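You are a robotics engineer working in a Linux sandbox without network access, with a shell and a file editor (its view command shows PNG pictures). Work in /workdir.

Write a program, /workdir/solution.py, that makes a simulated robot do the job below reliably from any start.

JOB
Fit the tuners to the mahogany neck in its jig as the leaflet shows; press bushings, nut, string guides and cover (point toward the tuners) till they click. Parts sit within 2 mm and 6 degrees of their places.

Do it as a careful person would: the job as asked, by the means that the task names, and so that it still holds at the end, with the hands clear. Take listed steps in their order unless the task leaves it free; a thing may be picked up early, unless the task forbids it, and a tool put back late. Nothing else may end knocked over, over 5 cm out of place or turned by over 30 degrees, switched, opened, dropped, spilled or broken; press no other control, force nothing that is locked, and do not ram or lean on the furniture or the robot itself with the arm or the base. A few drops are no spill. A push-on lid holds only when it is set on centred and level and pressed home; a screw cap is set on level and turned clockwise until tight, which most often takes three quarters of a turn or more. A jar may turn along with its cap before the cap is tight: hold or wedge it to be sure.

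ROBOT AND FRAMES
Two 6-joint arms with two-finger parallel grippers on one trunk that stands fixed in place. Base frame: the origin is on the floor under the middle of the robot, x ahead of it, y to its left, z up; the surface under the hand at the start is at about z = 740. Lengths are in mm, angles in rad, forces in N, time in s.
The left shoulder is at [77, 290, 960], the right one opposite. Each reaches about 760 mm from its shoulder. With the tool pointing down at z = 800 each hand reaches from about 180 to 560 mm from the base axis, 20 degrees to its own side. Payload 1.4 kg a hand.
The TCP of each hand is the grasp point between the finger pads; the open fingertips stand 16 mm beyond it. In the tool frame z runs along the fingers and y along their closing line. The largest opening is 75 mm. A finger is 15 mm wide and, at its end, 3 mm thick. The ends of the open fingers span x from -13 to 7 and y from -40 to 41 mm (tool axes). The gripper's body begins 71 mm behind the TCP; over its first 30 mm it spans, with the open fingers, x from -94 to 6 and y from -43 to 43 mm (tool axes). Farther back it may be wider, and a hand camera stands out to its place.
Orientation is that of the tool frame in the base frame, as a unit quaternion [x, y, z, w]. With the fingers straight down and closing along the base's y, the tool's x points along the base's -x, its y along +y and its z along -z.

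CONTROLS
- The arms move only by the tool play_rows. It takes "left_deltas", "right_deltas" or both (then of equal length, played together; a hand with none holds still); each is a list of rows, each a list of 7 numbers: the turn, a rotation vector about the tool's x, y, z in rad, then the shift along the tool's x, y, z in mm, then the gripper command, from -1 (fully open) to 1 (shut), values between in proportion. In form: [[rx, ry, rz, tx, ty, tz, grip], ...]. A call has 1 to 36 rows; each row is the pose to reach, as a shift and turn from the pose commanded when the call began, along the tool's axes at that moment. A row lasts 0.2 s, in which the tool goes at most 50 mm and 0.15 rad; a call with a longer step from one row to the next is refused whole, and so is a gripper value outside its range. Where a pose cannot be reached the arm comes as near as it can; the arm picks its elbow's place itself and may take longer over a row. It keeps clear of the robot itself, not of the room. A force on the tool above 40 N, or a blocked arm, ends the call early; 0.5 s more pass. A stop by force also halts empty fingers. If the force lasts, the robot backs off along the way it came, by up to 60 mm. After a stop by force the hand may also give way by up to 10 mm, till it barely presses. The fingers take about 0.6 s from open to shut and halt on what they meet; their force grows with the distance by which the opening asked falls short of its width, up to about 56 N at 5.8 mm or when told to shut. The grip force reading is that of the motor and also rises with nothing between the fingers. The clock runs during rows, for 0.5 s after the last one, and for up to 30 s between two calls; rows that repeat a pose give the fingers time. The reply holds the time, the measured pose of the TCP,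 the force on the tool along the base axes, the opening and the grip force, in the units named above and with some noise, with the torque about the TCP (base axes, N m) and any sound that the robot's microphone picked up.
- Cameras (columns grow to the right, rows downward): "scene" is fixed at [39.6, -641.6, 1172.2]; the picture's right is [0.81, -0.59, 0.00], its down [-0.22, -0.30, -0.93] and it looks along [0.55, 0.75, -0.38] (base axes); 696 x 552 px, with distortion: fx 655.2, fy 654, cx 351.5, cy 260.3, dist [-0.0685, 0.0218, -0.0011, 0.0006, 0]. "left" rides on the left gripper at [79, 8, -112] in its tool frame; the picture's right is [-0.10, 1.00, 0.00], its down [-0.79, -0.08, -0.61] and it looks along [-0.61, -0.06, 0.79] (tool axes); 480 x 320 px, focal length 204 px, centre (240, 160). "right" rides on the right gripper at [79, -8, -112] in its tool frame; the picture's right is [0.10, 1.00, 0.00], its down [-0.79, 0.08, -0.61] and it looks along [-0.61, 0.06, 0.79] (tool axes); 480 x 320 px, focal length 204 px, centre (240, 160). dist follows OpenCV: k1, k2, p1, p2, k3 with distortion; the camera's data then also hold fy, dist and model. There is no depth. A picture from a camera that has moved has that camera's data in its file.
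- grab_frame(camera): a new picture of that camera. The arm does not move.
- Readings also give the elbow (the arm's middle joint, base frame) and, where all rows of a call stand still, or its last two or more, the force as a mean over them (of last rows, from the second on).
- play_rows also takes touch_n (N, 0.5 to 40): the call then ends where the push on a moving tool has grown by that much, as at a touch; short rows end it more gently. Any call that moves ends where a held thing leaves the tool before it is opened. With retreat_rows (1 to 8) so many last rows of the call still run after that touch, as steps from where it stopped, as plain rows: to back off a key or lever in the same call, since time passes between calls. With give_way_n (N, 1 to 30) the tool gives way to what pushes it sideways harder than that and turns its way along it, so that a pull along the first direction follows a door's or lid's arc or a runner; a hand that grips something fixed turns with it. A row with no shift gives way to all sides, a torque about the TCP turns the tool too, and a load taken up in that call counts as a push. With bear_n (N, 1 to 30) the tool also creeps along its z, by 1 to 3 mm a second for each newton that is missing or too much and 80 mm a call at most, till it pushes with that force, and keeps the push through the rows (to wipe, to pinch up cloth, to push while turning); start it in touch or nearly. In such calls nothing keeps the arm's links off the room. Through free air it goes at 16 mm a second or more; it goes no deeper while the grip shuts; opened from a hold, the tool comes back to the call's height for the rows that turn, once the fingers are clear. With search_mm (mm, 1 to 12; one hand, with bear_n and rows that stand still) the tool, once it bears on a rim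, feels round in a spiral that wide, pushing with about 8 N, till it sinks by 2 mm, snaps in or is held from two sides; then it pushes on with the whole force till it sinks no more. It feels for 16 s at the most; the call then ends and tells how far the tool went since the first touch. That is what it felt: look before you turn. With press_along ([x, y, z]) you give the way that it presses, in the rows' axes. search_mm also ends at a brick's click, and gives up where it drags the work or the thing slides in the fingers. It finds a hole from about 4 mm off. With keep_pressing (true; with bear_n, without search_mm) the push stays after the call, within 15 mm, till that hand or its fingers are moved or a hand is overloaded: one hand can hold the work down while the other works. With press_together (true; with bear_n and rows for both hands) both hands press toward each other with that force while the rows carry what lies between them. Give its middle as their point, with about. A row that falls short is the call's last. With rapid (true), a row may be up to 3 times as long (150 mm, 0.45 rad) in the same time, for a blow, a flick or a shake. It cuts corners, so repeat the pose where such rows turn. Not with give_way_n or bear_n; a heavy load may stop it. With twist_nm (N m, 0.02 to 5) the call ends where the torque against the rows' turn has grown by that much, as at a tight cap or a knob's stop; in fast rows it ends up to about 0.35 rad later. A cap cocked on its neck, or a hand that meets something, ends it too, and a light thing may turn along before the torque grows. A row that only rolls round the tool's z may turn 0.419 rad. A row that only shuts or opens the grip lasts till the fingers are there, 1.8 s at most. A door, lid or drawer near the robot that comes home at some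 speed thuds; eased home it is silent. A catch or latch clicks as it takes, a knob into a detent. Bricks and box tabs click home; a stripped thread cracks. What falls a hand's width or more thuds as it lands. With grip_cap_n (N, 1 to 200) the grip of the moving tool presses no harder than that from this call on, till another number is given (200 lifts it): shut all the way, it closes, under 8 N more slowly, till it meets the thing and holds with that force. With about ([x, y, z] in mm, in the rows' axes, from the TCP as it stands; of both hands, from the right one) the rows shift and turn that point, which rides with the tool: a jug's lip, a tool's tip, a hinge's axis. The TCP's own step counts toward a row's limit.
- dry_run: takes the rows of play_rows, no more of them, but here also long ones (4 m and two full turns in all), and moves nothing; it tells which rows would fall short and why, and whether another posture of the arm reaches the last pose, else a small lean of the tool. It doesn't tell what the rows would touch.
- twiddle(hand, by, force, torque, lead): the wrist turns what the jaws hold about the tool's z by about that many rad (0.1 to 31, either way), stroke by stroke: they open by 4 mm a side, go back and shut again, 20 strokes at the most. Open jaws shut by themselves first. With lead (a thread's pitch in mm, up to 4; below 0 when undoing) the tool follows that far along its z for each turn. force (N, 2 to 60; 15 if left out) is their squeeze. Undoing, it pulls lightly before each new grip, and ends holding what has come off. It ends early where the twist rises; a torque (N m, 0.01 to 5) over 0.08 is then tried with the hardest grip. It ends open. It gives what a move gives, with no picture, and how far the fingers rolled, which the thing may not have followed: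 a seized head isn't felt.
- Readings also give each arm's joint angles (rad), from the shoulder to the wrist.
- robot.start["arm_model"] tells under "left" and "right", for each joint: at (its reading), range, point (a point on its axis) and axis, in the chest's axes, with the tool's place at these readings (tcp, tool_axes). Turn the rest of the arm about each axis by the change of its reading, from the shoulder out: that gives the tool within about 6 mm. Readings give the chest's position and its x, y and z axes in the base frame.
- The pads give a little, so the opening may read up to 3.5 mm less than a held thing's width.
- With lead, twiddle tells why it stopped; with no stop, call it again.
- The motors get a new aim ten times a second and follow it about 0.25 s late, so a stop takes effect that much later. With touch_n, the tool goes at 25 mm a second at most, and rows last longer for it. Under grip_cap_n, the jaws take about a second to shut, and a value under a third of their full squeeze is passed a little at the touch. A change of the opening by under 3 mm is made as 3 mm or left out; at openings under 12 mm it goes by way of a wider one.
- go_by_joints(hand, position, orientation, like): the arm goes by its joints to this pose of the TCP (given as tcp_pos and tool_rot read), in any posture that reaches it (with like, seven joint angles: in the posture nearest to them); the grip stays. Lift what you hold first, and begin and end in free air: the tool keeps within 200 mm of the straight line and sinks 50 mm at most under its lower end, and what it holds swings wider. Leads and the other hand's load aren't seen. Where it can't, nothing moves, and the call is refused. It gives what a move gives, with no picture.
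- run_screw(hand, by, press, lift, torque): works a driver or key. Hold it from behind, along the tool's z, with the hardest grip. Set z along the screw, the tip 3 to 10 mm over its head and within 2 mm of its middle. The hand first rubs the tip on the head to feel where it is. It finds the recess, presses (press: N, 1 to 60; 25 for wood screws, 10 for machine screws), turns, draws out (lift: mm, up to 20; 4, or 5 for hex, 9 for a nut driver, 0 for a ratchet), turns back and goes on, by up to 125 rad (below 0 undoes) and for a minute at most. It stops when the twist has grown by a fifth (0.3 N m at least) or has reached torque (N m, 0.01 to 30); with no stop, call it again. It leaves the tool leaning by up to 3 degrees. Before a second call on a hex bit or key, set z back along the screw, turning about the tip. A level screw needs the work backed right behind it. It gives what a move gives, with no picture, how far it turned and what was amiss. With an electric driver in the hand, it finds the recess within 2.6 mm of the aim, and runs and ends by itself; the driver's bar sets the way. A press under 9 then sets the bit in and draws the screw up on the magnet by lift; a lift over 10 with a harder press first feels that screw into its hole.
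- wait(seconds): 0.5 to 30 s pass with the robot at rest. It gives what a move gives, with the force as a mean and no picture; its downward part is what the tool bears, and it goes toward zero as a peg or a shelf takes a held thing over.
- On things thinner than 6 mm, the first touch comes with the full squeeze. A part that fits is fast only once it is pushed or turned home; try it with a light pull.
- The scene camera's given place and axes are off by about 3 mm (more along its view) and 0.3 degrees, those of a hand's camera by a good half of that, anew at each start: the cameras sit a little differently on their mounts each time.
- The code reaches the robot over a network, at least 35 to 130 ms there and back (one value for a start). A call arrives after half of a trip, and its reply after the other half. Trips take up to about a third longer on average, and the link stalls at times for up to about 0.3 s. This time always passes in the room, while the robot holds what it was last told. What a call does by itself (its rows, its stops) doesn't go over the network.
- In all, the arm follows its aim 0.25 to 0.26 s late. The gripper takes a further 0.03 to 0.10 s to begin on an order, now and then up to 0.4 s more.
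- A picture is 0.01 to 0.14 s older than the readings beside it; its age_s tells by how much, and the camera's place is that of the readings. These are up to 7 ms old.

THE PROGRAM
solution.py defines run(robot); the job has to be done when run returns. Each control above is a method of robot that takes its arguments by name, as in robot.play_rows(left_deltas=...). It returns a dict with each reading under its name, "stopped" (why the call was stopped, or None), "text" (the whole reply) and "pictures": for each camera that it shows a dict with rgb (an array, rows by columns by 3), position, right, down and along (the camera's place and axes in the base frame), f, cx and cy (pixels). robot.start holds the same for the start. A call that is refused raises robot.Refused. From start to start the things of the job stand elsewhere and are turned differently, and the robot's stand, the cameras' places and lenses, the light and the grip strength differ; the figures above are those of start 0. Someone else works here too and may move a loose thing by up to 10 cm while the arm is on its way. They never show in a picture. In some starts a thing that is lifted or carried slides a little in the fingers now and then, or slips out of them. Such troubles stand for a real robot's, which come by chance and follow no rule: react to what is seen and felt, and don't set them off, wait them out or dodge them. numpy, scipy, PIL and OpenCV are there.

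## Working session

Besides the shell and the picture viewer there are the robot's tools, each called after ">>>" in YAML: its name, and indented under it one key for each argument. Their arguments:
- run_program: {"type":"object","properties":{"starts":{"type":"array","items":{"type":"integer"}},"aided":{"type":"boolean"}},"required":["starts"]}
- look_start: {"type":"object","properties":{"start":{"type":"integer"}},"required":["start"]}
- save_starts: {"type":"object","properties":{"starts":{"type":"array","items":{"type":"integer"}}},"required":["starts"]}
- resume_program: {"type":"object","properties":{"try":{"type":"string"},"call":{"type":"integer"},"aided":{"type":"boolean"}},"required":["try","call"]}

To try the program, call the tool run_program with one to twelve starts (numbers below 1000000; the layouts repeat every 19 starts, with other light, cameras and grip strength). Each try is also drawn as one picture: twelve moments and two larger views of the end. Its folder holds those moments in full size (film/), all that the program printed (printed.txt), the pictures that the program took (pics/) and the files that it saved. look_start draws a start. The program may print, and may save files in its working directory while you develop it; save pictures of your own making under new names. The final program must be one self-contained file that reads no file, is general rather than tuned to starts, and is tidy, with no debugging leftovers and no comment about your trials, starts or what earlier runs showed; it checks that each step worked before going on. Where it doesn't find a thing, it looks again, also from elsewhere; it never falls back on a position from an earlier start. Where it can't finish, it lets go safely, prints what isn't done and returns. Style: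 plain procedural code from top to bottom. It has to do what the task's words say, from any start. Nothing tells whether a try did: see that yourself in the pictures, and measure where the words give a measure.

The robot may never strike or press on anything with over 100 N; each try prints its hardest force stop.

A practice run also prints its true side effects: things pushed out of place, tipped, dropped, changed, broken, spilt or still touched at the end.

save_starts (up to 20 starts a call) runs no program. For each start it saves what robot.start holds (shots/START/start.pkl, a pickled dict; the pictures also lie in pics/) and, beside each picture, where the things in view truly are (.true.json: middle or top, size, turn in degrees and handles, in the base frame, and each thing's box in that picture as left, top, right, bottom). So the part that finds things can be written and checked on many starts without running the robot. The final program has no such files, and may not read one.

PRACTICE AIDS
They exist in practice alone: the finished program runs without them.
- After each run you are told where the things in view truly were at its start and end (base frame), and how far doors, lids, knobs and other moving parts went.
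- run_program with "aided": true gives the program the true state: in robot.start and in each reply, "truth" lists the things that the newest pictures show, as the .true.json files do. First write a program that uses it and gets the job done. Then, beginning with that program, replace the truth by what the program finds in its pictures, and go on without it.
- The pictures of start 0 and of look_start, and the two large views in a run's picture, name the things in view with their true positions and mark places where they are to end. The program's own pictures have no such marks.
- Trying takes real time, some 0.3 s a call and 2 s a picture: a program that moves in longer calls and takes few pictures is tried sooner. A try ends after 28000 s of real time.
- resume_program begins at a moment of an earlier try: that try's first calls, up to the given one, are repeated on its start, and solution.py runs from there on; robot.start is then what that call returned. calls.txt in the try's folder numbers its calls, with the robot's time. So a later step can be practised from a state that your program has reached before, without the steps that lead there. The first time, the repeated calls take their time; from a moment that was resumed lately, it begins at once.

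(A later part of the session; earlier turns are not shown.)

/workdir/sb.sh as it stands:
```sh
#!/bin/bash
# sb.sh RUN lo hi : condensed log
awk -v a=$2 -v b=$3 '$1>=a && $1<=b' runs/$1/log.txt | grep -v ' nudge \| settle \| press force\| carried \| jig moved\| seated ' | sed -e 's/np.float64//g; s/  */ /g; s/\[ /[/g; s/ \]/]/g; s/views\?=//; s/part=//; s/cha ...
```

```bash
cd /workdir && cat src/g_plan.py
```

```text
# ---------------------------------------------------------------- choosing grips

def gripper_points():
    """Points on the lower part of a finger (y from its inner face), on its upper part, and on the body."""
    def finger(levels, spacing):
        rows = []
        for z in levels:
            low, high, thick = (np.interp(-z, -FINGER_SECTIONS[:, 0], FINGER_SECTIONS[:, k]) for k in (1, 2, 3))
            across = np.linspace(low, high, int((high - low) / spacing) + 2)
            rows += [(x, y, z) for x in across for y in ((0, thick) if x in (low, high) or z == 16 else (thick,))]
        return np.array(rows)

    body = [(x, y, z) for x in (-94, 20) for y in (-43, -21, 0, 21, 43) for z in (-71, -101, -190)]
    body += [(79 + x, y, -112 + z) for x, z in ((15, 13), (-13, 15), (18, -18)) for y in (-24, -8, 8, 24)]
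    return finger((16, 13, 10, 6, 2, -2, -6), 4), finger((-11, -18, -25, -33, -42, -51, -60), 14), np.array(body)


LOWER_FINGER, UPPER_FINGER, BODY_POINTS = gripper_points()
OPENING = 7.0  # by this much the fingers stand wider than a part as they come and go


def grip_choices(kind, holds, makeshifts):
    """Tool poses in a part's frame. A hold is (its centre, the fingers' closing lines, its width, depths in the pads).

    A makeshift hold only serves to move the part to a better spot.
    """
    tools, widths, costs, rough = [], [], [], []
    for number, (centre, lines, width, depths) in enumerate(holds + makeshifts):
        spots = np.array([(x, 0, 16 - depth) for x in (-2.5, 0.5, 3.3) for depth in depths] + [(x, 0, 16 - depths[0]) for x in (-4.2, 4.8)])
        inside = np.minimum(16 - spots[:, 2], np.minimum(6 - spots[:, 0], 0.8 * (spots[:, 0] + 5) + 0.6 * (16 - spots[:, 2])))
        for line in lines:
            for pitch in np.arange(-180, 180, 6) * DEG:
                rotation = turn(line) @ pointing_down(0, pitch)
                frames = pose(rotation, centre - spots @ rotation.T)
                x, y, z = np.moveaxis(apply(inverse(frames), S.shapes[kind].skin[:, :3]), -1, 0)
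                fouled = (abs(y) > width / 2 + 0.3) & (abs(y) < width / 2 + 11 + 0.2 * (16 - z)) & (z < 17.5) & (x < 7.5) & (x > -6.5 - 0.8 * (16 - z))
                clear = ~fouled.any(1)
                tools += list(frames[clear])
                widths += [width] * clear.sum()
                rough += [number >= len(holds)] * clear.sum()
                costs += list(0.33 * np.maximum(4.2 - inside[clear], 0) ** 2 + 0.02 * abs(spots[clear, 0] - 0.5))
    tools, widths, rough = np.array(tools), np.array(widths), np.array(rough)
    return Record(tools=tools, widths=widths, costs=costs + 3 * rough, rough=rough, righting=righting_costs(kind, tools, widths + OPENING))


def righting_costs(kind, tools, openings):
    """For each grip, the cost of standing the part upright on the table with it."""
    up, slack = S.shapes[kind].rests[0]
    if up[2] < 1:
        return np.inf
    return np.min([table_cost(rested(kind, turn(tools[:, :3, 1] * share * slack * DEG), TABLE * Z) @ tools, openings) + 2.5 * share**2
                   for share in (-1, -0.5, 0, 0.5, 1)], 0)


def part_grips():
    around = np.outer(np.arange(0, 360, 15) * DEG, Z)
    along_x, along_y, along_z = around[6::12], around[::12], np.outer([-90 * DEG, 90 * DEG], X)
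    post = [((0, 0, 27), around, 5.8, (7,))]
    holds = {"far tuner": post, "near tuner": post,
             "bushing": [((0, 0, 6.9), around, 14.1, (1.3, 2.2, 3, 3.8, 5)), ((0, 0, 1.8), around, 9.1, (1.4, 2.0, 2.5))],
             "guide": [((0, 0, 14.1), around, 11.0, (2.2, 3, 3.8, 5, 7)), ((0, 0, 7.4), around, 7.0, (1.4, 2.2, 3.2))],
             "nut": [*(((0, 0, z), along_x, 43.0, (1.2, 1.8, 2.6, 3.6, 5)) for z in (2, 4.75, 7.5)),
                     *(((0, 0, z), along_y, 4.5, (1.4, 2.2, 3)) for z in (1.5, 8)), ((0, 0, 4.75), along_z, 9.5, (1.0, 1.6))],
             "cover": [((0, -0.7, 7.5), along_y, 36.1, (1, 2.2, 3, 3.8)), ((0, 7.3, 7.5), along_x, 20.8, (1, 2.2, 3, 3.8)),
                       ((0, -4.7, 7.5), along_x, 18.0, (1, 2.2, 3)), ((0, 0, 2.2), along_y, 21.3, (1.4, 2.2, 3))]}
    post_end = [((0, 0, 33), around, 5.8, (4,))]
    makeshifts = {"far tuner": post_end, "near tuner": post_end,
                  "cover": [((0.32 * skew, -0.8, 7.5), np.outer([-skew, 180 - skew], Z) * DEG, 37.2, (1.6, 3, 4.5)) for skew in (-15, -8, 8, 15)]}
    return {kind: grip_choices(kind, holds[kind], makeshifts.get(kind, [])) for kind in holds}


def map_obstacles(ignored=None):
    """Heights of the bench and of all parts but one, widened a little and a lot."""
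    map_ground()
    heights = S.ground.copy()
    for part in S.parts:
        if part is not ignored:
            points = apply(part.frame, S.shapes[part.kind].skin[:, :3])
            cells = np.clip((points[:, :2] - MAP_CORNER + 0.5).astype(int), 0, np.subtract(MAP_SIZE, 1))
            np.maximum.at(heights, tuple(cells.T), points[:, 2])
    x, y = np.arange(MAP_SIZE[0]) + MAP_CORNER[0], np.arange(MAP_SIZE[1]) + MAP_CORNER[1]
    leaflet = TABLE + np.outer(np.clip(2.4 * (x - 205), 0, 300), y > -105)
    heights = np.maximum(heights, leaflet).astype(np.float32)
    S.obstacles = [cv2.dilate(heights, cv2.getStructuringElement(cv2.MORPH_ELLIPSE, (size, size))) for size in (3, 7, 13)]


def clash_cost(tools, openings, obstacles=None, stroke=OPENING):
    """How close the gripper comes to things in these poses, as it shuts by a stroke; infinite where it would touch them."""
    def gap(points, heights):
        world = apply(tools.astype(np.float32), points.astype(np.float32))
        return (world[..., 2] - ground_at(world, heights)).min(-1)

    def both(finger):
        points = finger + np.reshape(openings, (-1, 1, 1)) * Y / 2
        return np.concatenate([points, points * [1, -1, 1]], 1)

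    tight, wide, wider = obstacles or S.obstacles
    pad = LOWER_FINGER[(LOWER_FINGER[:, 1] == 0) & (LOWER_FINGER[:, 2] > 8)] - stroke * Y / 2
    tips, near = gap(both(np.vstack([LOWER_FINGER, pad])), tight), gap(both(LOWER_FINGER), wide)
    rest = np.minimum(gap(both(UPPER_FINGER), wider), gap(BODY_POINTS, wider) - 3)
    cost = 0.5 * np.maximum(1.8 - tips, 0) ** 2 + np.clip(0.5 - near, 0, 2) + 0.04 * np.maximum(8 - rest, 0) ** 2
    return np.where((tips > 0.3) & (rest > 1.5), cost, np.inf)


def tilt_cost(tools):
    """A penalty for tool poses that lean; infinite where they lean too far."""
    lean, roll = np.arccos(np.clip(-tools[:, 2, 2], -1, 1)), abs(tools[:, 2, 1])
    return np.where((lean < 61 * DEG) & (roll < 0.72), 2.2 * lean**2 + 3 * roll**2, np.inf)


def pose_cost(hand, tools, openings, stroke=OPENING):
    """How poorly these tool poses suit the arm and the room round them."""
    costs, openings = tilt_cost(tools), np.broadcast_to(openings, len(tools))
    chosen = np.nonzero(costs < np.inf)[0]
    down = tools[chosen]
    costs[chosen] += reach_cost(hand, down) + 0.3 * np.minimum(reach_cost(hand, shifted(down, 30 * Z)), 10)
    costs[chosen] += np.maximum(*(body_cost(hand, shifted(down, lift * Z), openings[chosen]) for lift in (-3, 20)))
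    chosen = np.nonzero(costs < np.inf)[0]
    costs[chosen] += clash_cost(tools[chosen], openings[chosen], stroke=stroke)
    for refused in S.arm[hand].refused:
        apart = length((tools[chosen] - refused)[:, :3] / [0.7, 0.7, 0.7, 70])
        costs[chosen] += 6 * np.exp(-np.sum(apart**2, 1))
    return costs


def fitting_cost(hand, tools, openings):
    """How poorly these tool poses suit the fitting of a part, on which the camera should look well down."""
    dip = np.arcsin(-tools[:, 2, :3] @ unit(12 * Z - S.arm[hand].mount[:3, 3]))
    return pose_cost(hand, tools, openings) + (np.maximum(30 - dip / DEG, 0) / 14) ** 2 + (np.maximum(15 - dip / DEG, 0) / 4.5) ** 2


def table_cost(tools, openings):
    """How poorly these tool poses would do over a bare table."""
    costs = tilt_cost(tools)
    chosen = np.nonzero(costs < np.inf)[0]
    costs[chosen] += clash_cost(tools[chosen], openings[chosen], [np.broadcast_to(TABLE, MAP_SIZE)] * 3)
    return costs


def handiest(tools, openings, costs, count):
    """Those of these tool poses that do best over a bare table, no two of them turned alike."""
    costs = costs + table_cost(tools, openings)
    ranked = np.argsort(costs)[:np.sum(costs < np.inf)]
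    first = np.unique(np.round(tools[ranked, :3, :3].reshape(-1, 9) * 12) + 0.0, axis=0, return_index=True)[1]
    return ranked[np.sort(first)[:count]]


def upright_spin(frame):
    """The same pose of a round part, spun so that its y axis is level."""
    level = np.cross(Z, frame[:3, 2])
    level = unit(level) if length(level) > 1e-4 else Y
    return pose(np.c_[np.cross(level, frame[:3, 2]), level, frame[:3, 2]], frame[:3, 3])


def spun(frame, angles):
    return frame @ pose(turn(np.outer(angles, Z)))


def equal_goals(kind, goal):
    """The poses that are as good as the goal, by the part's symmetry."""
    count = S.shapes[kind].spins or 24
    return spun(goal, np.arange(count) * 2 * np.pi / count)


def unspun(tools):
    """The same grips on a round part, spun so that the fingers close along its y axis."""
    return pose(turn(np.outer(np.arctan2(tools[:, 0, 1], tools[:, 1, 1]), Z))) @ tools


def finishing_costs(hand, kind, goal):
    """For each grip, the least cost of bringing the part to the goal with it."""
    grips = S.grips[kind]
    tools = grips.tools if S.shapes[kind].spins else unspun(grips.tools)
    _, first, back = np.unique(np.round(tools.reshape(-1, 16), 2) + 0.0, axis=0, return_index=True, return_inverse=True)
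    costs = np.min([fitting_cost(hand, frame @ tools[first], grips.widths[first] + OPENING) for frame in equal_goals(kind, goal)], 0)
    return np.where(grips.rough, np.inf, costs[back])


def pick_costs(hand, part):
    grips = S.grips[part.kind]
    tools = part.frame @ grips.tools
    costs = pose_cost(hand, tools, grips.widths + OPENING) + grips.costs
    for tried_hand, tried in part.failed:
        costs += (tried_hand == hand) * 4 * np.exp(-(length(tools[:, :3, :3] - tried[:3, :3]).sum(1) / 0.9) ** 2)
    return costs


def free_spots(kind, hands, near, count=5):
    """Level, empty places on the bench that suit both of these hands."""
    def is_even(radius):
        disc = cv2.getStructuringElement(cv2.MORPH_ELLIPSE, (2 * int(radius) + 1,) * 2)
        return ground_at(grid, cv2.dilate(S.obstacles[0], disc) - cv2.erode(S.ground, disc)) < 0.5

    radius = S.shapes[kind].radius - 6 * kind.endswith("tuner")
    grid = np.array([(x, y, 0.0) for x in range(int(TABLE_FRONT + radius) + 25, 170, 4) for y in range(-300, 420, 12)])
    grid[:, 2] = ground_at(grid)
    usable = is_even(radius + 2) & (grid[:, 2] < 755) & (grid[:, 0] + S.origin[0] > 240)
    spots, cramped = grid[usable], sum(~is_even(radius + more)[usable] for more in (6, 10, 14))
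    crowding = np.maximum(ground_at(spots, cv2.dilate(S.obstacles[0], np.ones((91, 91)))) - spots[:, 2] - 10, 0)
    costs = crowding / 20 + 0.6 * cramped + length(spots[:, :2] - near[:2]) / 250 + 0.7 * (spots[:, 2] > TABLE + 1)
    for hand in hands:
        outward = np.arctan2(*(spots + S.origin - [60, 300 * SIDE[hand], 0])[:, 1::-1].T)
        options = [pose(turn(np.outer(outward, Z)) @ pointing_down(0, pitch), spots + 25 * Z) for pitch in (0, 0.3, 0.6)]
        costs = costs + np.min([reach_cost(hand, tools) + body_cost(hand, tools) + 1.2 * k for k, tools in enumerate(options)], 0)
    chosen = []
    while len(chosen) < count and costs.min(initial=np.inf) < np.inf:
        chosen.append(spots[costs.argmin()])
        costs[length((spots - chosen[-1]) / [45, 130, 100]) < 1] = np.inf
    return chosen


def rested(kind, rotations, spot):
    """Poses of a part with these orientations that just touch level ground at a spot."""
    model = S.shapes[kind]
    positions = spot - rotations @ np.array(model.weight, float)
    positions[:, 2] = spot[2] - (rotations[:, 2] @ model.hull.T).min(1)
    return pose(rotations, positions)


def releases(kind, rest, slack, tools, openings, grip_costs):
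    """Ways to let a part go within so many degrees of a resting attitude, as (tool poses, which grips, costs)."""
    which = np.arange(len(tools))
    if not S.shapes[kind].spins:
        tools, which = np.vstack([unspun(tools), pose(turn(np.pi * Z)) @ unspun(tools)]), np.tile(which, 2)
    shares = np.repeat(np.linspace(-1, 1, 9), len(tools))
    tools, which = np.tile(tools, (9, 1, 1)), np.tile(which, 9)
    rotations = turn(tools[:, :3, 1] @ rest.T * shares[:, None] * slack * DEG) @ rest
    placed, costs = rested(kind, rotations, TABLE * Z) @ tools, grip_costs[which] + 2.5 * shares**2
    chosen = handiest(placed, openings[which], costs, 40)
    return placed[chosen], which[chosen], costs[chosen]


def onward_costs(kind, rest, places, finishing):
    """For a part at rest in each of these places, the least cost of taking it to its goal, or of standing it up first."""
    grips, costs = S.grips[kind], np.full(len(places), 22 + 3 * np.arccos(rest[2, 2]))
    tools, openings = rested(kind, rest[None], TABLE * Z) @ grips.tools, grips.widths + OPENING
    for hand in HANDS:
        extra = np.minimum(finishing[hand], 8 + grips.righting) + grips.costs
        for k in handiest(tools, openings, extra, 40):
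            costs = np.minimum(costs, extra[k] + pose_cost(hand, places @ tools[k], openings[k]))
    return costs


def staging(hand, kind, tools, openings, grip_costs, goal, finishing):
    """The best way to set a part down for a fresh grip, as (which of these grips, the tool's pose, the cost)."""
    best = (None, None, np.inf)
    finisher = min(HANDS, key=lambda each: finishing[each].min())
    spots = np.reshape(free_spots(kind, {hand, finisher}, goal[:3, 3]), (-1, 1, 3))
    places = pose(turn(np.outer(np.arange(24) * 15 * DEG, Z)), spots - TABLE * Z).reshape(-1, 4, 4)
    for up, slack in S.shapes[kind].rests if len(places) else []:
        rest = with_up(np.array(up, float))
        options = releases(kind, rest, slack, tools, openings, grip_costs)
        later = onward_costs(kind, rest, places, finishing) if len(options[0]) else None
        for placed, which, cost in zip(*options):
            costs = cost + later + pose_cost(hand, places @ placed, openings[which])
            if costs.min() < best[2]:
                best = (which, places[costs.argmin()] @ placed, costs.min())
    return best


def plan_move(part, goal, detour):
    """Chooses the hand and the grip that bring a part to its goal, or else, at the cost of a detour, a step nearer to it."""
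    grips, plans = S.grips[part.kind], []
    costs = {hand: pick_costs(hand, part) for hand in HANDS}
    finishing = {hand: finishing_costs(hand, part.kind, goal) for hand in HANDS}
    for hand in HANDS:
        total = costs[hand] + finishing[hand]
        plans.append((total.min(), hand, total.argmin(), True))
    for hand in HANDS if min(plans)[0] > detour + 2 else []:
        chosen = np.nonzero(costs[hand] < min(costs[hand].min() + 8, min(plans)[0] - detour))[0]
        if len(chosen):
            which, _, cost = staging(hand, part.kind, grips.tools[chosen], grips.widths[chosen] + OPENING, costs[hand][chosen], goal, finishing)
            if cost < np.inf:
                plans.append((cost + detour, hand, chosen[which], False))
    cost, hand, index, direct = min(plans)
    return Record(hand=hand, grip=grips.tools[index], width=grips.widths[index], direct=direct, cost=cost)


def pressing_poses(top, pitches):
    """Tool poses with the fingertips' flat ends or their lowest edge on a point, and where that point is in the tool."""
    yaws, pitches = np.array([(yaw, pitch) for yaw in range(0, 360, 10) for pitch in pitches]).T * DEG
    rotations = np.array([pointing_down(yaw, pitch) for yaw, pitch in zip(yaws, pitches)])
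    tips = np.outer(0.5 + 5.3 * np.sign(pitches), X) + 16.3 * Z
    return pose(rotations, top - np.einsum("nij,nj->ni", rotations, tips)), tips


def plan_drag(part):
    """Chooses how to drag a part to where the fingers have more room, as (cost, hand, tool, its touching point, way)."""
    def awkwardness(way):
        there = new_part(part.kind, shifted(part.frame, way))
        x, y, _ = hub + way + S.origin
        remoteness = max(215 - x, np.hypot(x - 60, abs(y) - 300) - 600, 0)
        return min(40, *(pick_costs(hand, there).min() for hand in HANDS)) + remoteness / 4

    model, plans = S.shapes[part.kind], [(np.inf, None, None, None, None)]
    skin, hub = apply(part.frame, model.skin[:, :3]), apply(part.frame, np.array([model.weight], float))[0]
    tools, tips = pressing_poses(skin[np.argmax(skin[:, 2] - 0.3 * length(skin[:, :2] - hub[:2]))], (-25, -15, 0, 15, 25, 35, 48, 58))
    heading = np.arange(0, 360, 30) * DEG + turn_of(S.body["strip"])[2]
    for way in (turn(np.outer(heading, Z))[:, None, :, 0] * np.array([8, 15, 25, 40, 70])[:, None]).reshape(-1, 3):
        course = np.outer([0.15, 0.3, 0.5, 0.75, 1], way)
        if resting_lift(model, shifted(part.frame, course)).max() < 2 and hub[0] + way[0] > TABLE_FRONT + 20 and -330 < hub[1] + way[1] < 540:
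            later = (awkwardness(0.7 * way) + awkwardness(way)) / 2 + length(way) / 15
            for hand in HANDS:
                costs = later + 2 * np.mean([pose_cost(hand, shifted(tools, share * way), 0, 0) for share in (0, 0.5, 1)], 0)
                plans.append((costs.min(), hand, tools[costs.argmin()], tips[costs.argmin()], way))
    return min(plans, key=lambda plan: plan[0])
```

```bash
cd /workdir && cat > t50.py <<'E'
import glob,re,sys
import numpy as np
tot=0;one=0
for r in sorted(sum([glob.glob(f'runs/{a}_*') for a in sys.argv[1:]],[])):
    L=open(f'{r}/log.txt').read().split('\n')
    i=0
    for i,l in enumerate(L):
        if ' before ' in l:
            kind=re.search(r'<([a-z ]+) \[([^\]]*)\] t(\d+)',l)
            rounds=[];last=None;j=i+1
            while j<len(L) and ' shut ' not in L[j] and 'setback' not in L[j]:
                m=re.search(r'settle miss=\[([^\]]*)\] across=(\S+)',L[j])
                if m:
                    if m[2]=='1.70': last=m[1]
                    elif last: rounds.append(last);last=None
                j+=1
            if last: rounds.append(last)
            if not rounds: continue
            tot+=1
            if len(rounds)==1: one+=1;continue
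            lost=any(' lost ' in x for x in L[j:j+3])
            sh=re.search(r'miss=\[([^\]]*)\] width=(\S+)',L[j])
            print(r[5:8],r[14:],l.split()[0],kind[1],'t'+kind[3],'z'+kind[2].split()[2],'|'.join(' '.join(x.split()) for x in rounds),'w',sh and sh[2],'LOST' if lost else '')
print(tot,one)
E
python t50.py 064 069
```

```text
064 0 305 near tuner t0 z749.5 2. 0. 0.2|-2. 0.5 0.3|0.6 0.1 -0.6 w 4.70 
064 0 866 bushing t63 z744. -0.5 -0. -2.2|-0.6 -0.3 -1.7|-0.2 -0.5 -1.7 w 13.10 
064 1 220 far tuner t1 z749.3 0.6 -0.5 1.9|-0.1 1.6 0.3 w 4.50 
064 1 318 near tuner t0 z749.4 -1.9 -0.8 -0.2|0.1 0.2 0.5 w 4.50 
064 1 996 bushing t20 z742.3 -0.9 0.7 -1.2|-0.3 0.2 -0.9|1.3 0.3 -0.6 w 14.10 
064 1 1141 nut t72 z742.5 -0.3 -0.7 -1.7|0.3 -0.7 -1.7|0.6 1.1 -1.8 w 41.70 
064 1 1437 guide t81 z743.3 0.4 0.2 -2.6|0.8 -0.3 -2.4|1. -0.2 -2.4 w 9.30 
064 1 1585 guide t73 z741.3 1.8 -0.1 -0.4|0.5 -0.4 -0.5 w 9.30 
064 1 1667 guide t73 z741.5 -0.7 -2. -0.9|-0.3 -1.9 -0.7|0.1 0.6 -0.6 w 9.30 
064 11 101 far tuner t15 z747.5 -1.2 -0.1 1.2|0.4 -0.2 -0.8|-0.4 -0.2 0.6 w 7.20 
064 11 146 far tuner t0 z749.4 -0.2 0.5 1.5|-0.9 -0.3 -0.1 w 7.60 
064 11 752 near tuner t17 z749.2 0.6 0.3 1.2|0.2 -0.1 1.|-1.2 -0.9 -0. w 4.80 
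064 11 1613 bushing t63 z752.9 0.5 -0.6 -0.8|-2. -1.8 -1.|1.3 0.9 -0.7 w 13.60 
064 12 103 far tuner t1 z749.2 0.4 -0.2 1.2|0.8 0.2 1.2|2. -0.6 2.6 w 4.40 
064 12 234 far tuner t0 z749.3 0.1 0.7 1.3|0.9 -0.3 0.7 w 7.40 
064 17 248 near tuner t0 z749.6 -0.1 0.2 1.4|-0.2 0.7 -0.9|0.6 0. -0.1 w 4.50 
064 17 516 near tuner t90 z750. 0.7 -0.3 -1.1|-1. 0.2 -1.2|-1.2 0.8 -1.2 w 4.60 
064 17 731 bushing t0 z749.4 -0.4 0.1 0.9|0.3 0.8 0.8 w 14.10 
064 17 1037 bushing t0 z749.3 0.8 0.8 1.4|0.5 0.1 0.1 w 14.10 
064 17 1203 bushing t92 z756.9 -1.7 -1.1 -1.|0.7 0.9 -1.6|0.5 -1.5 -0.9 w 13.10 
064 17 1290 nut t75 z748.6 2. 1.6 -1.8|0.6 0.4 -2.1|0.9 0.5 -1.6 w 41.80 
064 17 1439 cover t2 z750. 1.4 -0.5 0.9|-0. 0.6 -0. w 17.90 
064 17 1711 guide t73 z750.8 -0.8 -0. -2.1|-0.9 -0.4 -2.1|-1. -0.3 -1.7 w 9.40 
064 2 150 far tuner t0 z740.3 -6.2 -0.2 -17.2|-8.1 1. -17.|-7.9 1.2 -16.9 w 0.00 LOST
064 2 406 near tuner t0 z749.4 1.5 0.6 1.1|2.1 -0.7 1.5|0.1 0.8 -0. w 4.70 
064 2 809 bushing t63 z744.2 1.1 -1.6 0.1|0.4 0.3 -0.3 w 13.50 
064 2 894 bushing t0 z740.4 -1. -0.4 -1.7|1.1 -0.2 -0.9|0. 0. -1.6 w 13.30 
064 2 1194 bushing t3 z750.3 0.6 0.7 1.6|-1. -0.5 -0.4 w 13.80 
064 2 1268 nut t91 z751.5 -2.1 -3.6 -10.4|-0.4 -5.1 -17.5|-2.8 -8.9 -28.6 w 0.00 LOST
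064 2 1356 nut t90 z751.3 -0.2 -0.8 -1.6|-1.3 0.6 -1.7|0.2 0.3 -2.1 w 41.90 
064 2 1604 nut t0 z740.5 1.3 -0.6 3.|-0.3 -1.9 1.5|0.5 0.3 0.1 w 3.90 
064 2 1815 cover t0 z740.1 -7.7 -15.6 -14.7|-6.7 -23. -22.4|-8. -11.9 -17.2 w 0.00 LOST
064 4 103 far tuner t1 z749.5 0.8 1.2 1.2|1.3 0. 0.3 w 4.80 
064 4 256 near tuner t0 z749.4 1.6 -0.8 1.6|0.1 -0.8 -0.8 w 4.80 
064 4 922 bushing t1 z750.1 1.8 -1.4 0.5|1.1 -1. 0.9|-0.3 -0.3 -0.6 w 14.00 
064 4 1156 cover t1 z749.5 0.8 -0.5 -0.9|-0.3 -0.2 -1.3|0.3 -0.5 -1.2 w 18.80 
064 4 1809 guide t43 z741.4 -4.8 -2. -16.9|-5.1 -2.1 -17.|-4.6 -3.3 -17.6 w 0.00 LOST
064 4 2083 guide t73 z786. -1.6 0.8 0.|1.6 -0.9 2.|-1. 0.5 -0.8 w 0.00 LOST
064 5 227 near tuner t0 z749.2 0.7 -0.3 2.5|0.3 0. 0.9|0.3 0.1 -0.3 w 4.80 
064 5 391 near tuner t36 z746.5 1.3 -0.4 0.9|0.2 0.1 0.2 w 4.80 
064 5 917 bushing t0 z749.4 1.4 -0.7 1.|0.7 1.2 2.2|0.2 0.2 -0.3 w 14.10 
064 5 1142 nut t90 z743.2 0.3 -0.4 -1.8|-1.6 1.7 -1.9|0.1 -0.5 -2.2 w 41.40 
064 5 1646 guide t73 z741.5 0.5 -0.6 -0.9|-0.8 1.5 -1.|-0. 0. -0.9 w 5.50 
064 5 1749 guide t69 z750.8 0.1 0.4 -2.4|0.1 0.5 -1.9|-0.4 1.4 -2.9 w 9.20 
064 7 100 far tuner t0 z749.2 1.8 0.5 0.8|1.3 -0.4 -0. w 4.50 
064 7 168 far tuner t0 z748.9 0.6 -0.1 0.9|3.4 -0. 2.6|1.8 -0.7 1.6 w 4.60 
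064 7 421 near tuner t15 z747.9 -1.2 0.2 1.|0.9 -0.1 -0.5 w 4.50 
064 7 924 bushing t63 z744.1 -0.7 1.3 0.8|-1.2 0.1 0.6 w 13.10 
064 7 1045 bushing t0 z740.7 0.8 -0.2 0.8|0.5 -0.9 0.3 w 13.90 
064 7 1160 nut t90 z743. -0.8 0. -2.3|-0.8 0.2 -1.7|0.4 0.1 -2.4 w 41.60 
064 7 1378 guide t71 z750.8 0.8 1. 1.|-0.4 -0.9 0.4 w 9.30 
064 7 1428 guide t68 z751.2 -0.9 -1.6 -1.|0.6 -1.7 -0.9|-0.7 -1. -0.9 w 9.30 
069 10 103 far tuner t0 z749.4 -0.8 0.4 -0.9|-0.1 -0.3 0.4 w 4.40 
069 10 871 bushing t0 z749.5 -1.2 -1.4 0.3|1. -0.2 0.1 w 13.70 
069 10 1548 guide t71 z751.3 -0.1 1. -1.5|-1.1 1.6 -1.5|-0.4 0.9 -1.6 w 9.20 
069 10 1717 guide t79 z752.8 -1.3 1.4 -0.3|1.3 0. -0.6 w 9.20 
069 11 216 far tuner t1 z749.3 0.3 0.8 1.1|-0.2 -0. -0.1 w 7.20 
069 11 288 far tuner t9 z742.2 0.7 0.2 2.1|-0.7 -0.3 0.6 w 4.40 
069 11 447 far tuner t14 z747.5 2. 0.4 3.7|-1. -0.7 -1.2|0.7 -2. 2.7 w 7.60 
069 11 1213 bushing t0 z740.3 0.6 -0.3 -0.9|-0.5 0. -1.4|-0.5 -0.5 -1.2 w 13.20 
069 11 1735 nut t0 z740.3 0.8 -0.5 1.4|-0.5 1.4 -0.2 w 3.60 
069 11 2213 guide t73 z741.6 -0.6 -0.7 -1.6|-1.4 -0.2 -1.8|0.5 0.8 -1.5 w 9.60 
069 11 2319 guide t73 z751. -0.1 -0.4 -2.1|0.2 -0.4 -1.7|-0. 0.2 -1.9 w 9.60 
069 12 104 far tuner t0 z749. 0.5 -0.5 1.1|0.5 -0.8 2.1|0.3 -0.1 -0.7 w 4.80 
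069 12 212 far tuner t25 z747.2 -0. -0.3 2.|-0.3 -0. -0.1 w 4.80 
069 12 312 far tuner t0 z749.2 0.5 -0.5 1.4|-0.7 -0.4 -0.3 w 4.80 
069 12 915 bushing t40 z751.4 -0.2 -2.2 -0.4|-1.4 0.6 -0.4 w 13.60 
069 12 1464 bushing t63 z744.1 -0.6 -0.1 -3.3|-1.3 0.1 -3.3|-1.6 0.4 -3.3 w 13.60 
069 12 1631 nut t90 z751.7 -0.3 -0.5 -2.|-0.4 -0.2 -1.5|-0.5 -0.1 -1.7 w 41.60 
069 12 1809 nut t30 z793. 0.4 0.8 1.5|0.4 -1.1 1.2|1.4 -0.5 4.2 w 42.80 
069 12 1880 nut t157 z764.8 -6.8 -1.6 -17.5|-6.6 -1.6 -16.8|-7. -1.5 -16.9 w 0.00 LOST
069 13 199 far tuner t1 z740.3 -0.7 -2. 1.8|-1. 1.1 0.1 w 4.70 
069 13 388 near tuner t26 z746.4 0.5 -0.2 1.8|-0.3 0.3 -0.3 w 4.70 
069 13 430 near tuner t0 z749.2 2.9 1.2 2.6|0.9 0.1 0.7 w 4.70 
069 13 852 bushing t64 z743.6 0.1 0.2 -3.5|-0.3 0. -3.3|-0.3 -0.2 -3.3 w 13.50 
069 13 1135 bushing t0 z740.1 -0.5 0.2 -1.3|-4.4 1.3 -3.9|-3.6 1.1 -3.9 w 0.00 LOST
069 13 1213 bushing t63 z744.1 -0.4 0.4 -1.6|-0.6 -0.8 -1.6|-2.6 -1.5 -1.6 w 13.30 
069 13 1494 bushing t63 z788.3 -1.2 0.9 -1.7|-1. -0.7 -1.5|-1.4 1.1 -2. w 13.80 
069 14 818 bushing t148 z760.5 0.1 -0.3 -0.9|0.6 -0.3 -0.7 w 13.20 
069 14 862 bushing t63 z744. -0.8 0.1 -2.3|-1. 0.4 -1.7|-1.1 -0.1 -2.2 w 13.20 
069 14 1040 bushing t0 z740.4 0.4 -0.3 0.9|0.3 -0.2 0.4 w 14.00 
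069 14 1850 guide t73 z750.8 -0.8 -0.7 -1.5|-1.4 0.8 -1.2|-0. -0.8 -1.1 w 9.30 
069 14 2069 guide t73 z750.8 -2. 0.5 -0.1|-0.1 0.2 0. w 9.30 
069 16 204 far tuner t12 z742.9 -2.6 -0.6 -1.3|0.4 -0. 1.3|-1.3 -0.8 2. w 4.80 
069 16 732 bushing t0 z749.4 0.9 0.3 1.2|0.4 0.1 0. w 14.10 
069 16 823 bushing t0 z740.5 -0.3 0.7 1.|-0.9 -0.9 0.7 w 13.80 
069 16 1054 bushing t63 z743.1 0.5 -0.1 -0.9|0. -1.7 -1.1|-0.5 -0.2 -0.7 w 13.10 
069 16 1407 guide t73 z750.8 -0.7 -0.3 -2.3|-0.5 -0.8 -1.6|-0.5 0.4 -1.9 w 9.30 
069 18 101 far tuner t0 z749.1 0.8 -1.6 1.2|0.5 -1.3 0.6 w 4.70 
069 18 201 far tuner t0 z740.3 2. 0.3 2.4|-0.6 0.3 -0.7 w 4.90 
069 18 331 near tuner t0 z749.1 -3. -0.9 -0.9|-0.8 -1.1 -0.8 w 4.70 
069 18 386 near tuner t26 z746. 0.9 0. 1.2|0.9 0.2 -0.1 w 4.70 
069 18 1323 bushing t0 z740.4 -0. 0.3 -1.|-0.4 -1. -1.1|0.9 0.4 -0.1 w 14.00 
069 18 1648 nut t0 z740.5 -0.8 -0.6 1.2|-0.6 1.9 -2.3|0.5 -0.2 -0.2 w 41.80 
069 18 1802 cover t30 z746.1 0.4 0. 1.2|1.6 -0.1 0.5 w 17.60 
069 18 1914 guide t73 z750.6 1.7 -0.8 0.5|0.8 -0.7 0.7 w 9.40 
069 18 1958 guide t71 z751. -0.9 0.9 -1.7|-1.6 1.2 -1.6|0.4 0.2 -1.7 w 9.40 
069 4 103 far tuner t0 z749.4 2. 0.7 1.9|1.5 -1.3 2.2|-1.1 0.9 0.5 w 4.80 
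069 4 187 far tuner t30 z747.9 -3.1 -0.6 -1.7|0.4 -0.1 0.5 w 4.80 
069 4 258 far tuner t0 z749.4 -0.3 -1.8 -0.7|0.5 0.4 -0.1 w 4.50 
069 4 397 near tuner t0 z749.4 1.3 0.5 0.9|0.9 -0.5 1.5|1.1 0.2 0.2 w 4.80 
069 4 566 bushing t0 z740.6 1.4 1.6 1.|-0.8 -0.3 -0.6 w 14.00 
069 4 811 bushing t2 z741.3 -0.3 0.3 0.8|-0.4 -0.1 0.2 w 13.80 
069 4 1024 bushing t0 z749.3 1.7 -1. 0.6|0.9 0.3 0.6 w 13.80 
069 4 1191 nut t90 z742.5 -1.5 -1.7 -0.5|-1.5 -0.3 -0.1 w 8.50 
069 9 352 near tuner t21 z749.3 1.9 0.7 2.3|-1.3 0.2 -0. w 4.50 
069 9 800 bushing t0 z749.3 -1. -0.4 1.|-1.1 -0.3 1.3|0.4 0.3 -0.1 w 13.60 
069 9 1220 nut t90 z751.9 0.4 -0.2 -1.8|1.2 0.9 -2.1|-1.8 -0.3 -1.7 w 41.60 
069 9 1342 cover t35 z746.8 0.1 -0.1 1.5|0.3 -1.2 -0.2 w 0.00 LOST
069 9 1581 guide t73 z741.6 0.5 0.1 -2.1|0.1 0.1 -1.7|-1.1 -0.7 -2.1 w 9.40 
069 9 1685 guide t180 z755.9 -1.8 -0.5 -4.8|-1.1 -1.4 -4.6|-1.5 -1.9 -4.3 w 5.20 
069 9 1737 guide t73 z741.7 -1. 1.4 -1.|0.3 -0.2 -1.|-1. 0. -1. w 9.40 
386 274
```

```bash
cd /workdir && awk '$1>=1245 && $1<=1262' runs/069_start13/log.txt | grep -v ' nudge \| press force' | sed -e 's/np.float64//g; s/  */ /g; s/\[ /[/g; s/ \]/]/g' | cut -c1-130 | head -24; cat > t51.py <<'E'
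import glob,re,sys
import numpy as np
# final state of each lower_into: kind, where it ended, and what followed
for r in sorted(sum([glob.glob(f'runs/{a}_*') for a in sys.argv[1:]],[])):
    L=open(f'{r}/log.txt').read().split('\n');out=[]
    kind=None
    for i,l in enumerate(L):
        if ' held ' in l: kind=re.search(r'<([a-z ]+) \[',l)[1]
        if ' sink ' in l:
            j=i+1;last=None
            while j<len(L) and (' settle ' in L[j] or ' nudge ' in L[j]):
                m=re.search(r'settle miss=\[([^\]]*)\] across=(\S+)',L[j])
                if m: last=m
                j+=1
            if last and last[2]=='3' and ' tap ' not in L[j]:
                mz=float(last[1].split()[2])
                nxt=[x for x in L[j:j+400] if re.search('measure|snap|setback|confirm|seated',x)][:2]
                if mz<-1.5: out.append('%s %s %.1f %s'%(l.split()[0],kind,mz,','.join('M'+re.search(r' t(\d+)',x)[1] if 'measure' in x else 'snap' if 'snap' in x else 'SB' if 'setback' in x else 'seat' for x in nxt)))
    print(r[5:],' | '.join(out))
E
python t51.py 064 069
```

```text
1245 settle miss=[-3.5 -2.7 -2.8] across=0 q3=1.24 swing=0.17
1245 tap aim=[0.2 0.2 0.] over=[1.8 1.6 21.2] off=[3.5 2.7 16.]
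1245 settle miss=[0. 0. -3.8] across=0 q3=1.24 swing=0.17
1246 settle miss=[0.1 0.2 -2.9] across=0 q3=1.24 swing=0.17
1246 sink z=15.09
1246 settle miss=[-3.2 -2.5 4.9] across=0.70 q3=1.24 swing=0.66
1247 settle miss=[-0.4 -2. 2.5] across=0.70 q3=1.22 swing=0.14
1248 settle miss=[-0.3 -1.3 -0.] across=0.70 q3=1.20 swing=-0.00
1249 settle miss=[-0.7 -2.3 -1.6] across=0.70 q3=1.20 swing=-0.21
1250 settle miss=[-1.1 -1.7 -1.7] across=0.70 q3=1.20 swing=-0.21
1250 settle miss=[-1.1 -1.7 -8.5] across=0 q3=1.20 swing=-0.21
1251 settle miss=[-1. -0.8 -5.4] across=0 q3=1.22 swing=-0.23
1251 tap aim=[0.5 0.2 0.] over=[1.1 1.7 21.7] off=[1. 0.8 18.6]
1251 settle miss=[-1.7 -1.3 1.4] across=0.70 q3=1.22 swing=-0.90
1252 settle miss=[0.8 0.1 2.3] across=0.70 q3=1.21 swing=-0.46
1253 settle miss=[-1.3 -0.6 -1.8] across=0.70 q3=1.19 swing=-0.12
1254 settle miss=[-1.4 -0.4 -1.6] across=0.70 q3=1.19 swing=-0.10
1255 settle miss=[-2.1 0.1 -2.1] across=0.70 q3=1.19 swing=-0.01
1255 settle miss=[-2.1 0.1 -8.9] across=0 q3=1.19 swing=-0.01
1256 settle miss=[-3.4 -0.1 -4.3] across=0 q3=1.22 swing=0.27
1256 tap aim=[-0.2 -0.2 0.] over=[2.1 -0.1 22.1] off=[3.4 0.1 17.5]
1256 settle miss=[-3.4 0.2 2.5] across=0.70 q3=1.22 swing=-0.35
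1257 settle miss=[-2.3 0.3 0.9] across=0.70 q3=1.20 swing=-0.01
1258 settle miss=[-1.1 -1.8 0.8] across=0.70 q3=1.20 swing=-0.13
064_start0 
064_start1 943 bushing -3.4 M4,snap | 1379 cover -1.9 M2,snap | 1609 guide -2.0 M3,snap
064_start11 1150 bushing -9.8 M3,M3 | 1645 bushing -5.0 M3,M6Traceback (most recent call last):
  File "/workdir/t51.py", line 8, in <module>
    if ' held ' in l: kind=re.search(r'<([a-z ]+) \[',l)[1]
                           ~~~~~~~~~~~~~~~~~~~~~~~~~~~~~^^^
TypeError: 'NoneType' object is not subscriptable
```

```bash
cd /workdir && sed -i "s/if ' held ' in l: kind/if ' held view' in l: kind/" t51.py && python t51.py 060 064 069;  ./sb.sh 069_start13 1256 1500 130 | head -40
```

```text
060_start11 
060_start17 
060_start2 
060_start3 1961 guide -3.1 snap,SB
060_start6 
060_start8 792 bushing -2.7 M2,snap
064_start0 
064_start1 943 bushing -3.4 M4,snap | 1379 cover -1.9 M2,snap | 1609 guide -2.0 M3,snap
064_start11 1150 bushing -9.8 M3,M3 | 1645 bushing -5.0 M3,M6
064_start12 
064_start17 1235 bushing -3.0 M4,snap
064_start2 1037 bushing -2.1 M1,snap | 2316 guide -1.7 snap,snap | 2936 guide -1.7 snap
064_start4 1292 guide -1.6 M4,M10
064_start5 
064_start7 
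069_start10 
069_start11 1253 bushing -4.4 M6,snap | 2353 guide -2.3 snap
069_start12 995 bushing -7.3 M3,M5
069_start13 1076 bushing -1.7 M5,snap | 1331 bushing -5.3 M4,M5
069_start14 2180 guide -2.9 M5,M5
1256 tap aim=[-0.2 -0.2 0.] over=[2.1 -0.1 22.1] off=[3.4 0.1 17.5]
1260 tap aim=[-0.2 0. 0.] over=[-0.2 0.3 19.6] off=[1.8 1.4 17.1]
1266 tap aim=[-0.8 -0.8 0.] over=[-0.2 0.1 20.9] off=[1.4 1. 16.9]
1267 sink z=16.70
1272 tap aim=[0.8 -0.8 0.] over=[-1.4 -1.2 20.1] off=[0.7 0.3 16.8]
1273 sink z=16.65
1277 tap aim=[0. 1.2 0.] over=[-0.3 0.2 20.2] off=[0. -0.1 16.9]
1278 sink z=16.28
1281 held m141/78 <bushing [19.5 45. 801.9] t0 c0.61 e0.58> ch=[0.1 -0.3 0. 0. 0. 0.1]
1286 tap aim=[-1.8 -0.5 0.] over=[-0.5 -0.4 19.1] off=[0.7 -0.1 16.4]
1287 sink z=15.57
1292 tap aim=[1.5 0.5 0.] over=[-0.8 -1.4 18.4] off=[1.2 -0. 16.8]
1293 sink z=16.65
1298 tap aim=[-1.5 0.8 0.] over=[0.7 0.6 19.7] off=[0.7 0.6 17.1]
1303 tap aim=[-1.5 -1.8 0.] over=[-0.4 0.6 21.5] off=[0.7 0.1 17.8]
1309 tap aim=[2.8 1.2 0.] over=[0. 1. 22.2] off=[1.5 1.1 15.3]
1310 sink z=12.47
1317 tap aim=[0.8 2.5 0.] over=[0.8 0. 17.1] off=[0.7 0.2 16.7]
1318 sink z=16.30
1323 tap aim=[1.2 0.5 0.] over=[0.2 0.2 20.8] off=[0.8 0.7 17.1]
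1326 held m136/78 <bushing [20.1 43. 802.8] t1 c0.42 e0.52> ch=[0. -0.1 0. 0.1 0.1 0.]
1330 tap aim=[0.5 -1.8 0.] over=[-0.1 0.5 20.1] off=[-1.1 -0.8 15.2]
1331 sink z=14.50
1348 measure m246/115,m66/32 <bushing [20.2 42.9 777.5] t4 c-0.15 e0.21> off=[-0.5 3.8 0.9 -2.3 -0.3 -1.]
1370 measure m64/29,m86/43,m88/11,m183/35 <bushing [22.5 40.9 777.8] t5 c-0.38 e0.15> off=[0.6 4.5 -0.8 0.1 -2.3 -0.6]
1370 pressplan hand=right cost=3.15 yaw=30 pitch=40
1381 touch <bushing [23. 43.3 779.5] t1 c0.00 e1.00> miss=[-0.6 -0.6 -3.8]
1394 pressplan hand=left cost=3.18 yaw=340 pitch=40
1414 touch <bushing [23. 43.3 779.5] t1 c0.00 e1.00> miss=[-2.4 1.5 -1.7]
1437 measure m66/26,m88/47 <bushing [21.6 41.7 777.2] t4 c-0.48 e0.21> off=[-3. 2.1 0.2 -1.5 -1.7 -1.3]
1458 measure m64/25,m78/32,m87/15,m175/31 <bushing [21.9 46.9 779.3] t10 c-0.53 e0.18> off=[8.5 5.1 -0.5 -1.1 3.5 0.8]
1458 setback the bushing doesn't sit in its place
1478 measure m65/31,m91/46 <bushing [22.1 41.5 778.2] t9 c-0.49 e0.22> off=[-0.6 9.4 -1. -0.7 -2.1 -0.3]
1487 inspect m62/29,m96/53 <bushing [23. 43.3 779.5] t1 c0.00 e1.00> found=<bushing [12.4 36.6 788.3] t63 c0.77 e0.39>
1489 plan left width=14.10 direct=True cost=7.78
1494 before m189/28 <bushing [12.5 36.6 788.3] t63 c0.56 e0.46> ch=[0.1 -0. 0.3 0.2 -0. 0.]Traceback (most recent call last):
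  File "/workdir/t51.py", line 18, in <module>
    if mz<-1.5: out.append('%s %s %.1f %s'%(l.split()[0],kind,mz,','.join('M'+re.search(r' t(\d+)',x)[1] if 'measure' in x else 'snap' if 'snap' in x else 'SB' if 'setback' in x else 'seat' for x in nxt)))
                                                                 ~~~~~~~~^^^^^^^^^^^^^^^^^^^^^^^^^^^^^^^^^^^^^^^^^^^^^^^^^^^^^^^^^^^^^^^^^^^^^^^^^^^^^^^^^^^^^^^^^^^^^^^^^^^^^^^^^^^^^^^^^^^^^^^^^^^^^^^^^^
  File "/workdir/t51.py", line 18, in <genexpr>
    if mz<-1.5: out.append('%s %s %.1f %s'%(l.split()[0],kind,mz,','.join('M'+re.search(r' t(\d+)',x)[1] if 'measure' in x else 'snap' if 'snap' in x else 'SB' if 'setback' in x else 'seat' for x in nxt)))
                                                                              ~~~~~~~~~~~~~~~~~~~~~~~^^^
TypeError: 'NoneType' object is not subscriptable
```

```bash
cd /workdir && awk '$1>=1809 && $1<=1826' runs/069_start12/log.txt | sed -e 's/np.float64//g; s/  */ /g; s/\[ /[/g; s/ \]/]/g; s/surplus.*//' | cut -c1-110 | awk '!s[$0]++' | head -50; grep ' slide ' runs/069_start14/log.txt | sed -e 's/np.float64//g; s/  */ /g; s/\[ /[/g; s/ \]/]/g; s/slide landed=//' | awk 'NR%3==0' | cut -c1-70
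```

```text
1809 before view=m84/26 part=<nut [0.7 103.9 793.] t30 c0.53 e0.40> change=[-0.4 0.1 -0.1 -0.8 -0.3 0.]
1809 settle miss=[-0.8 -1.1 -6.7] across=1.50 q3=1.18 swing=-0.01
1810 nudge ask=2,14,0,-11,0,-9 got=3,12,-6,-2,2,-10 
1810 settle miss=[0.7 0.9 -1.3] across=1.50 q3=1.17 swing=0.44
1810 settle miss=[0.8 0.9 -18.3] across=1.30 q3=1.17 swing=0.44
1811 nudge ask=0,29,18,-50,5,0 got=2,26,18,-52,8,0 
1811 settle miss=[-0.2 0.9 -1.5] across=1.30 q3=1.19 swing=0.70
1811 settle miss=[-0.2 0.9 -5.5] across=1.70 q3=1.19 swing=0.70
1812 nudge ask=-4,8,14,-23,-12,6 got=-5,12,9,-16,-3,5 
1812 settle miss=[0.6 0.7 1.5] across=1.70 q3=1.20 swing=0.29
1813 nudge ask=-4,0,0,-2,-10,-3 got=0,0,3,-5,-7,0 
1813 settle miss=[0.7 1.2 1.4] across=1.70 q3=1.20 swing=0.36
1814 nudge ask=-5,0,0,-2,-9,-3 got=-6,0,7,-10,-12,-2 
1814 settle miss=[0.4 0.8 1.5] across=1.70 q3=1.21 swing=0.39
1814 settle miss=[0.4 0.8 5.5] across=1.30 q3=1.21 swing=0.39
1815 nudge ask=-2,0,-23,33,-2,-7 got=-1,0,-23,40,-4,-8 
1815 settle miss=[1.6 -0.1 0.9] across=1.30 q3=1.18 swing=0.55
1816 nudge ask=0,0,-6,0,4,-1 got=0,2,-3,2,4,0 
1816 settle miss=[0.8 -0.3 0.5] across=1.30 q3=1.18 swing=0.59
1816 settle miss=[0.8 -0.3 -3.5] across=1.70 q3=1.18 swing=0.59
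1817 nudge ask=0,7,0,-12,1,-1 got=0,4,0,-13,0,0 
1817 settle miss=[-1. -0. -2.2] across=1.70 q3=1.18 swing=0.48
1818 nudge ask=0,4,0,0,1,-2 got=-2,1,0,-3,0,-2 
1818 settle miss=[-1.3 -0.3 -1.2] across=1.70 q3=1.18 swing=0.55
1819 nudge ask=3,0,0,4,8,0 got=3,4,-2,9,5,-4 
1819 settle miss=[0.4 -1.1 1.2] across=1.70 q3=1.18 swing=0.68
1819 settle miss=[0.4 -1.1 5.2] across=1.30 q3=1.18 swing=0.68
1820 nudge ask=1,0,-18,21,-6,-3 got=0,3,-21,15,-2,-3 
1820 settle miss=[-1.8 -0.3 1.7] across=1.30 q3=1.16 swing=0.96
1821 nudge ask=0,0,-4,13,-4,-2 got=0,0,-3,16,-3,-3 
1821 settle miss=[0.6 -0. 1.] across=1.30 q3=1.15 swing=1.07
1821 settle miss=[0.6 -0. -3.] across=1.70 q3=1.15 swing=1.07
1822 nudge ask=0,0,14,-25,0,6 got=2,2,3,-17,0,0 
1822 settle miss=[-1.9 -0.4 -2.3] across=1.70 q3=1.16 swing=1.08
1823 nudge ask=1,0,10,-7,0,6 got=2,0,23,-18,0,10 
1823 settle miss=[1.3 -0.6 3.8] across=1.70 q3=1.18 swing=0.66
1824 nudge ask=2,-17,15,-16,6,9 got=0,-5,10,-9,3,7 
1824 settle miss=[1.4 -0.5 4.2] across=1.70 q3=1.19 swing=0.39
1825 shut miss=[-0.1 0.9 -0.3 -0.6 0.5 -4.] width=42.80
1272 3.23 off=[1.1 -0.1 2.9] swing=[-0.6 0.7 -0.3]
1288 2.31 off=[-0.2 -2.3 1.7] swing=[-1. 1.4 0.1]
1304 2.77 off=[-0.7 -0.1 2.1] swing=[-0.4 1.2 -0.6]
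1320 3.17 off=[1.2 -1.6 2.1] swing=[-1. 1.4 0.5]
1330 4.05 off=[1.3 -0.6 3.9] swing=[-0.3 -1.8 -0.]
1338 3.60 off=[0.4 -0.8 3.6] swing=[-0.3 -0. -0.5]
1354 2.68 off=[0.5 -1.1 2.1] swing=[0.2 0.9 1.1]
1370 3.76 off=[-0.1 -0.9 3.1] swing=[-0.6 0.6 -1.3]
1391 3.18 off=[0.4 -1. 2.6] swing=[-0.6 1.2 0.3]
1407 2.88 off=[0.2 -1.3 2.3] swing=[-0.6 1.2 0.5]
1423 4.24 off=[1.6 -1.3 3.7] swing=[-0.4 0.3 -1.6]
1439 2.62 off=[-0. -0.8 1.7] swing=[-0.3 2.2 1.4]
1509 4.44 off=[1.7 -2.3 2.5] swing=[0.1 1.3 -0.2]
1657 1.48 off=[0.8 0.3 1.4] swing=[1.2 1.1 -0.]
1664 4.45 off=[1.8 -2.4 2.6] swing=[0.3 1.3 -0.1]
1672 2.67 off=[3.7 -0.9 2.] swing=[0.8 0.5 -0.4]
1680 2.20 off=[3.1 -2.8 1.7] swing=[0.1 0.4 0.4]
1691 3.51 off=[0.9 1.3 1.5] swing=[-0.6 -0.9 -0.1]
```

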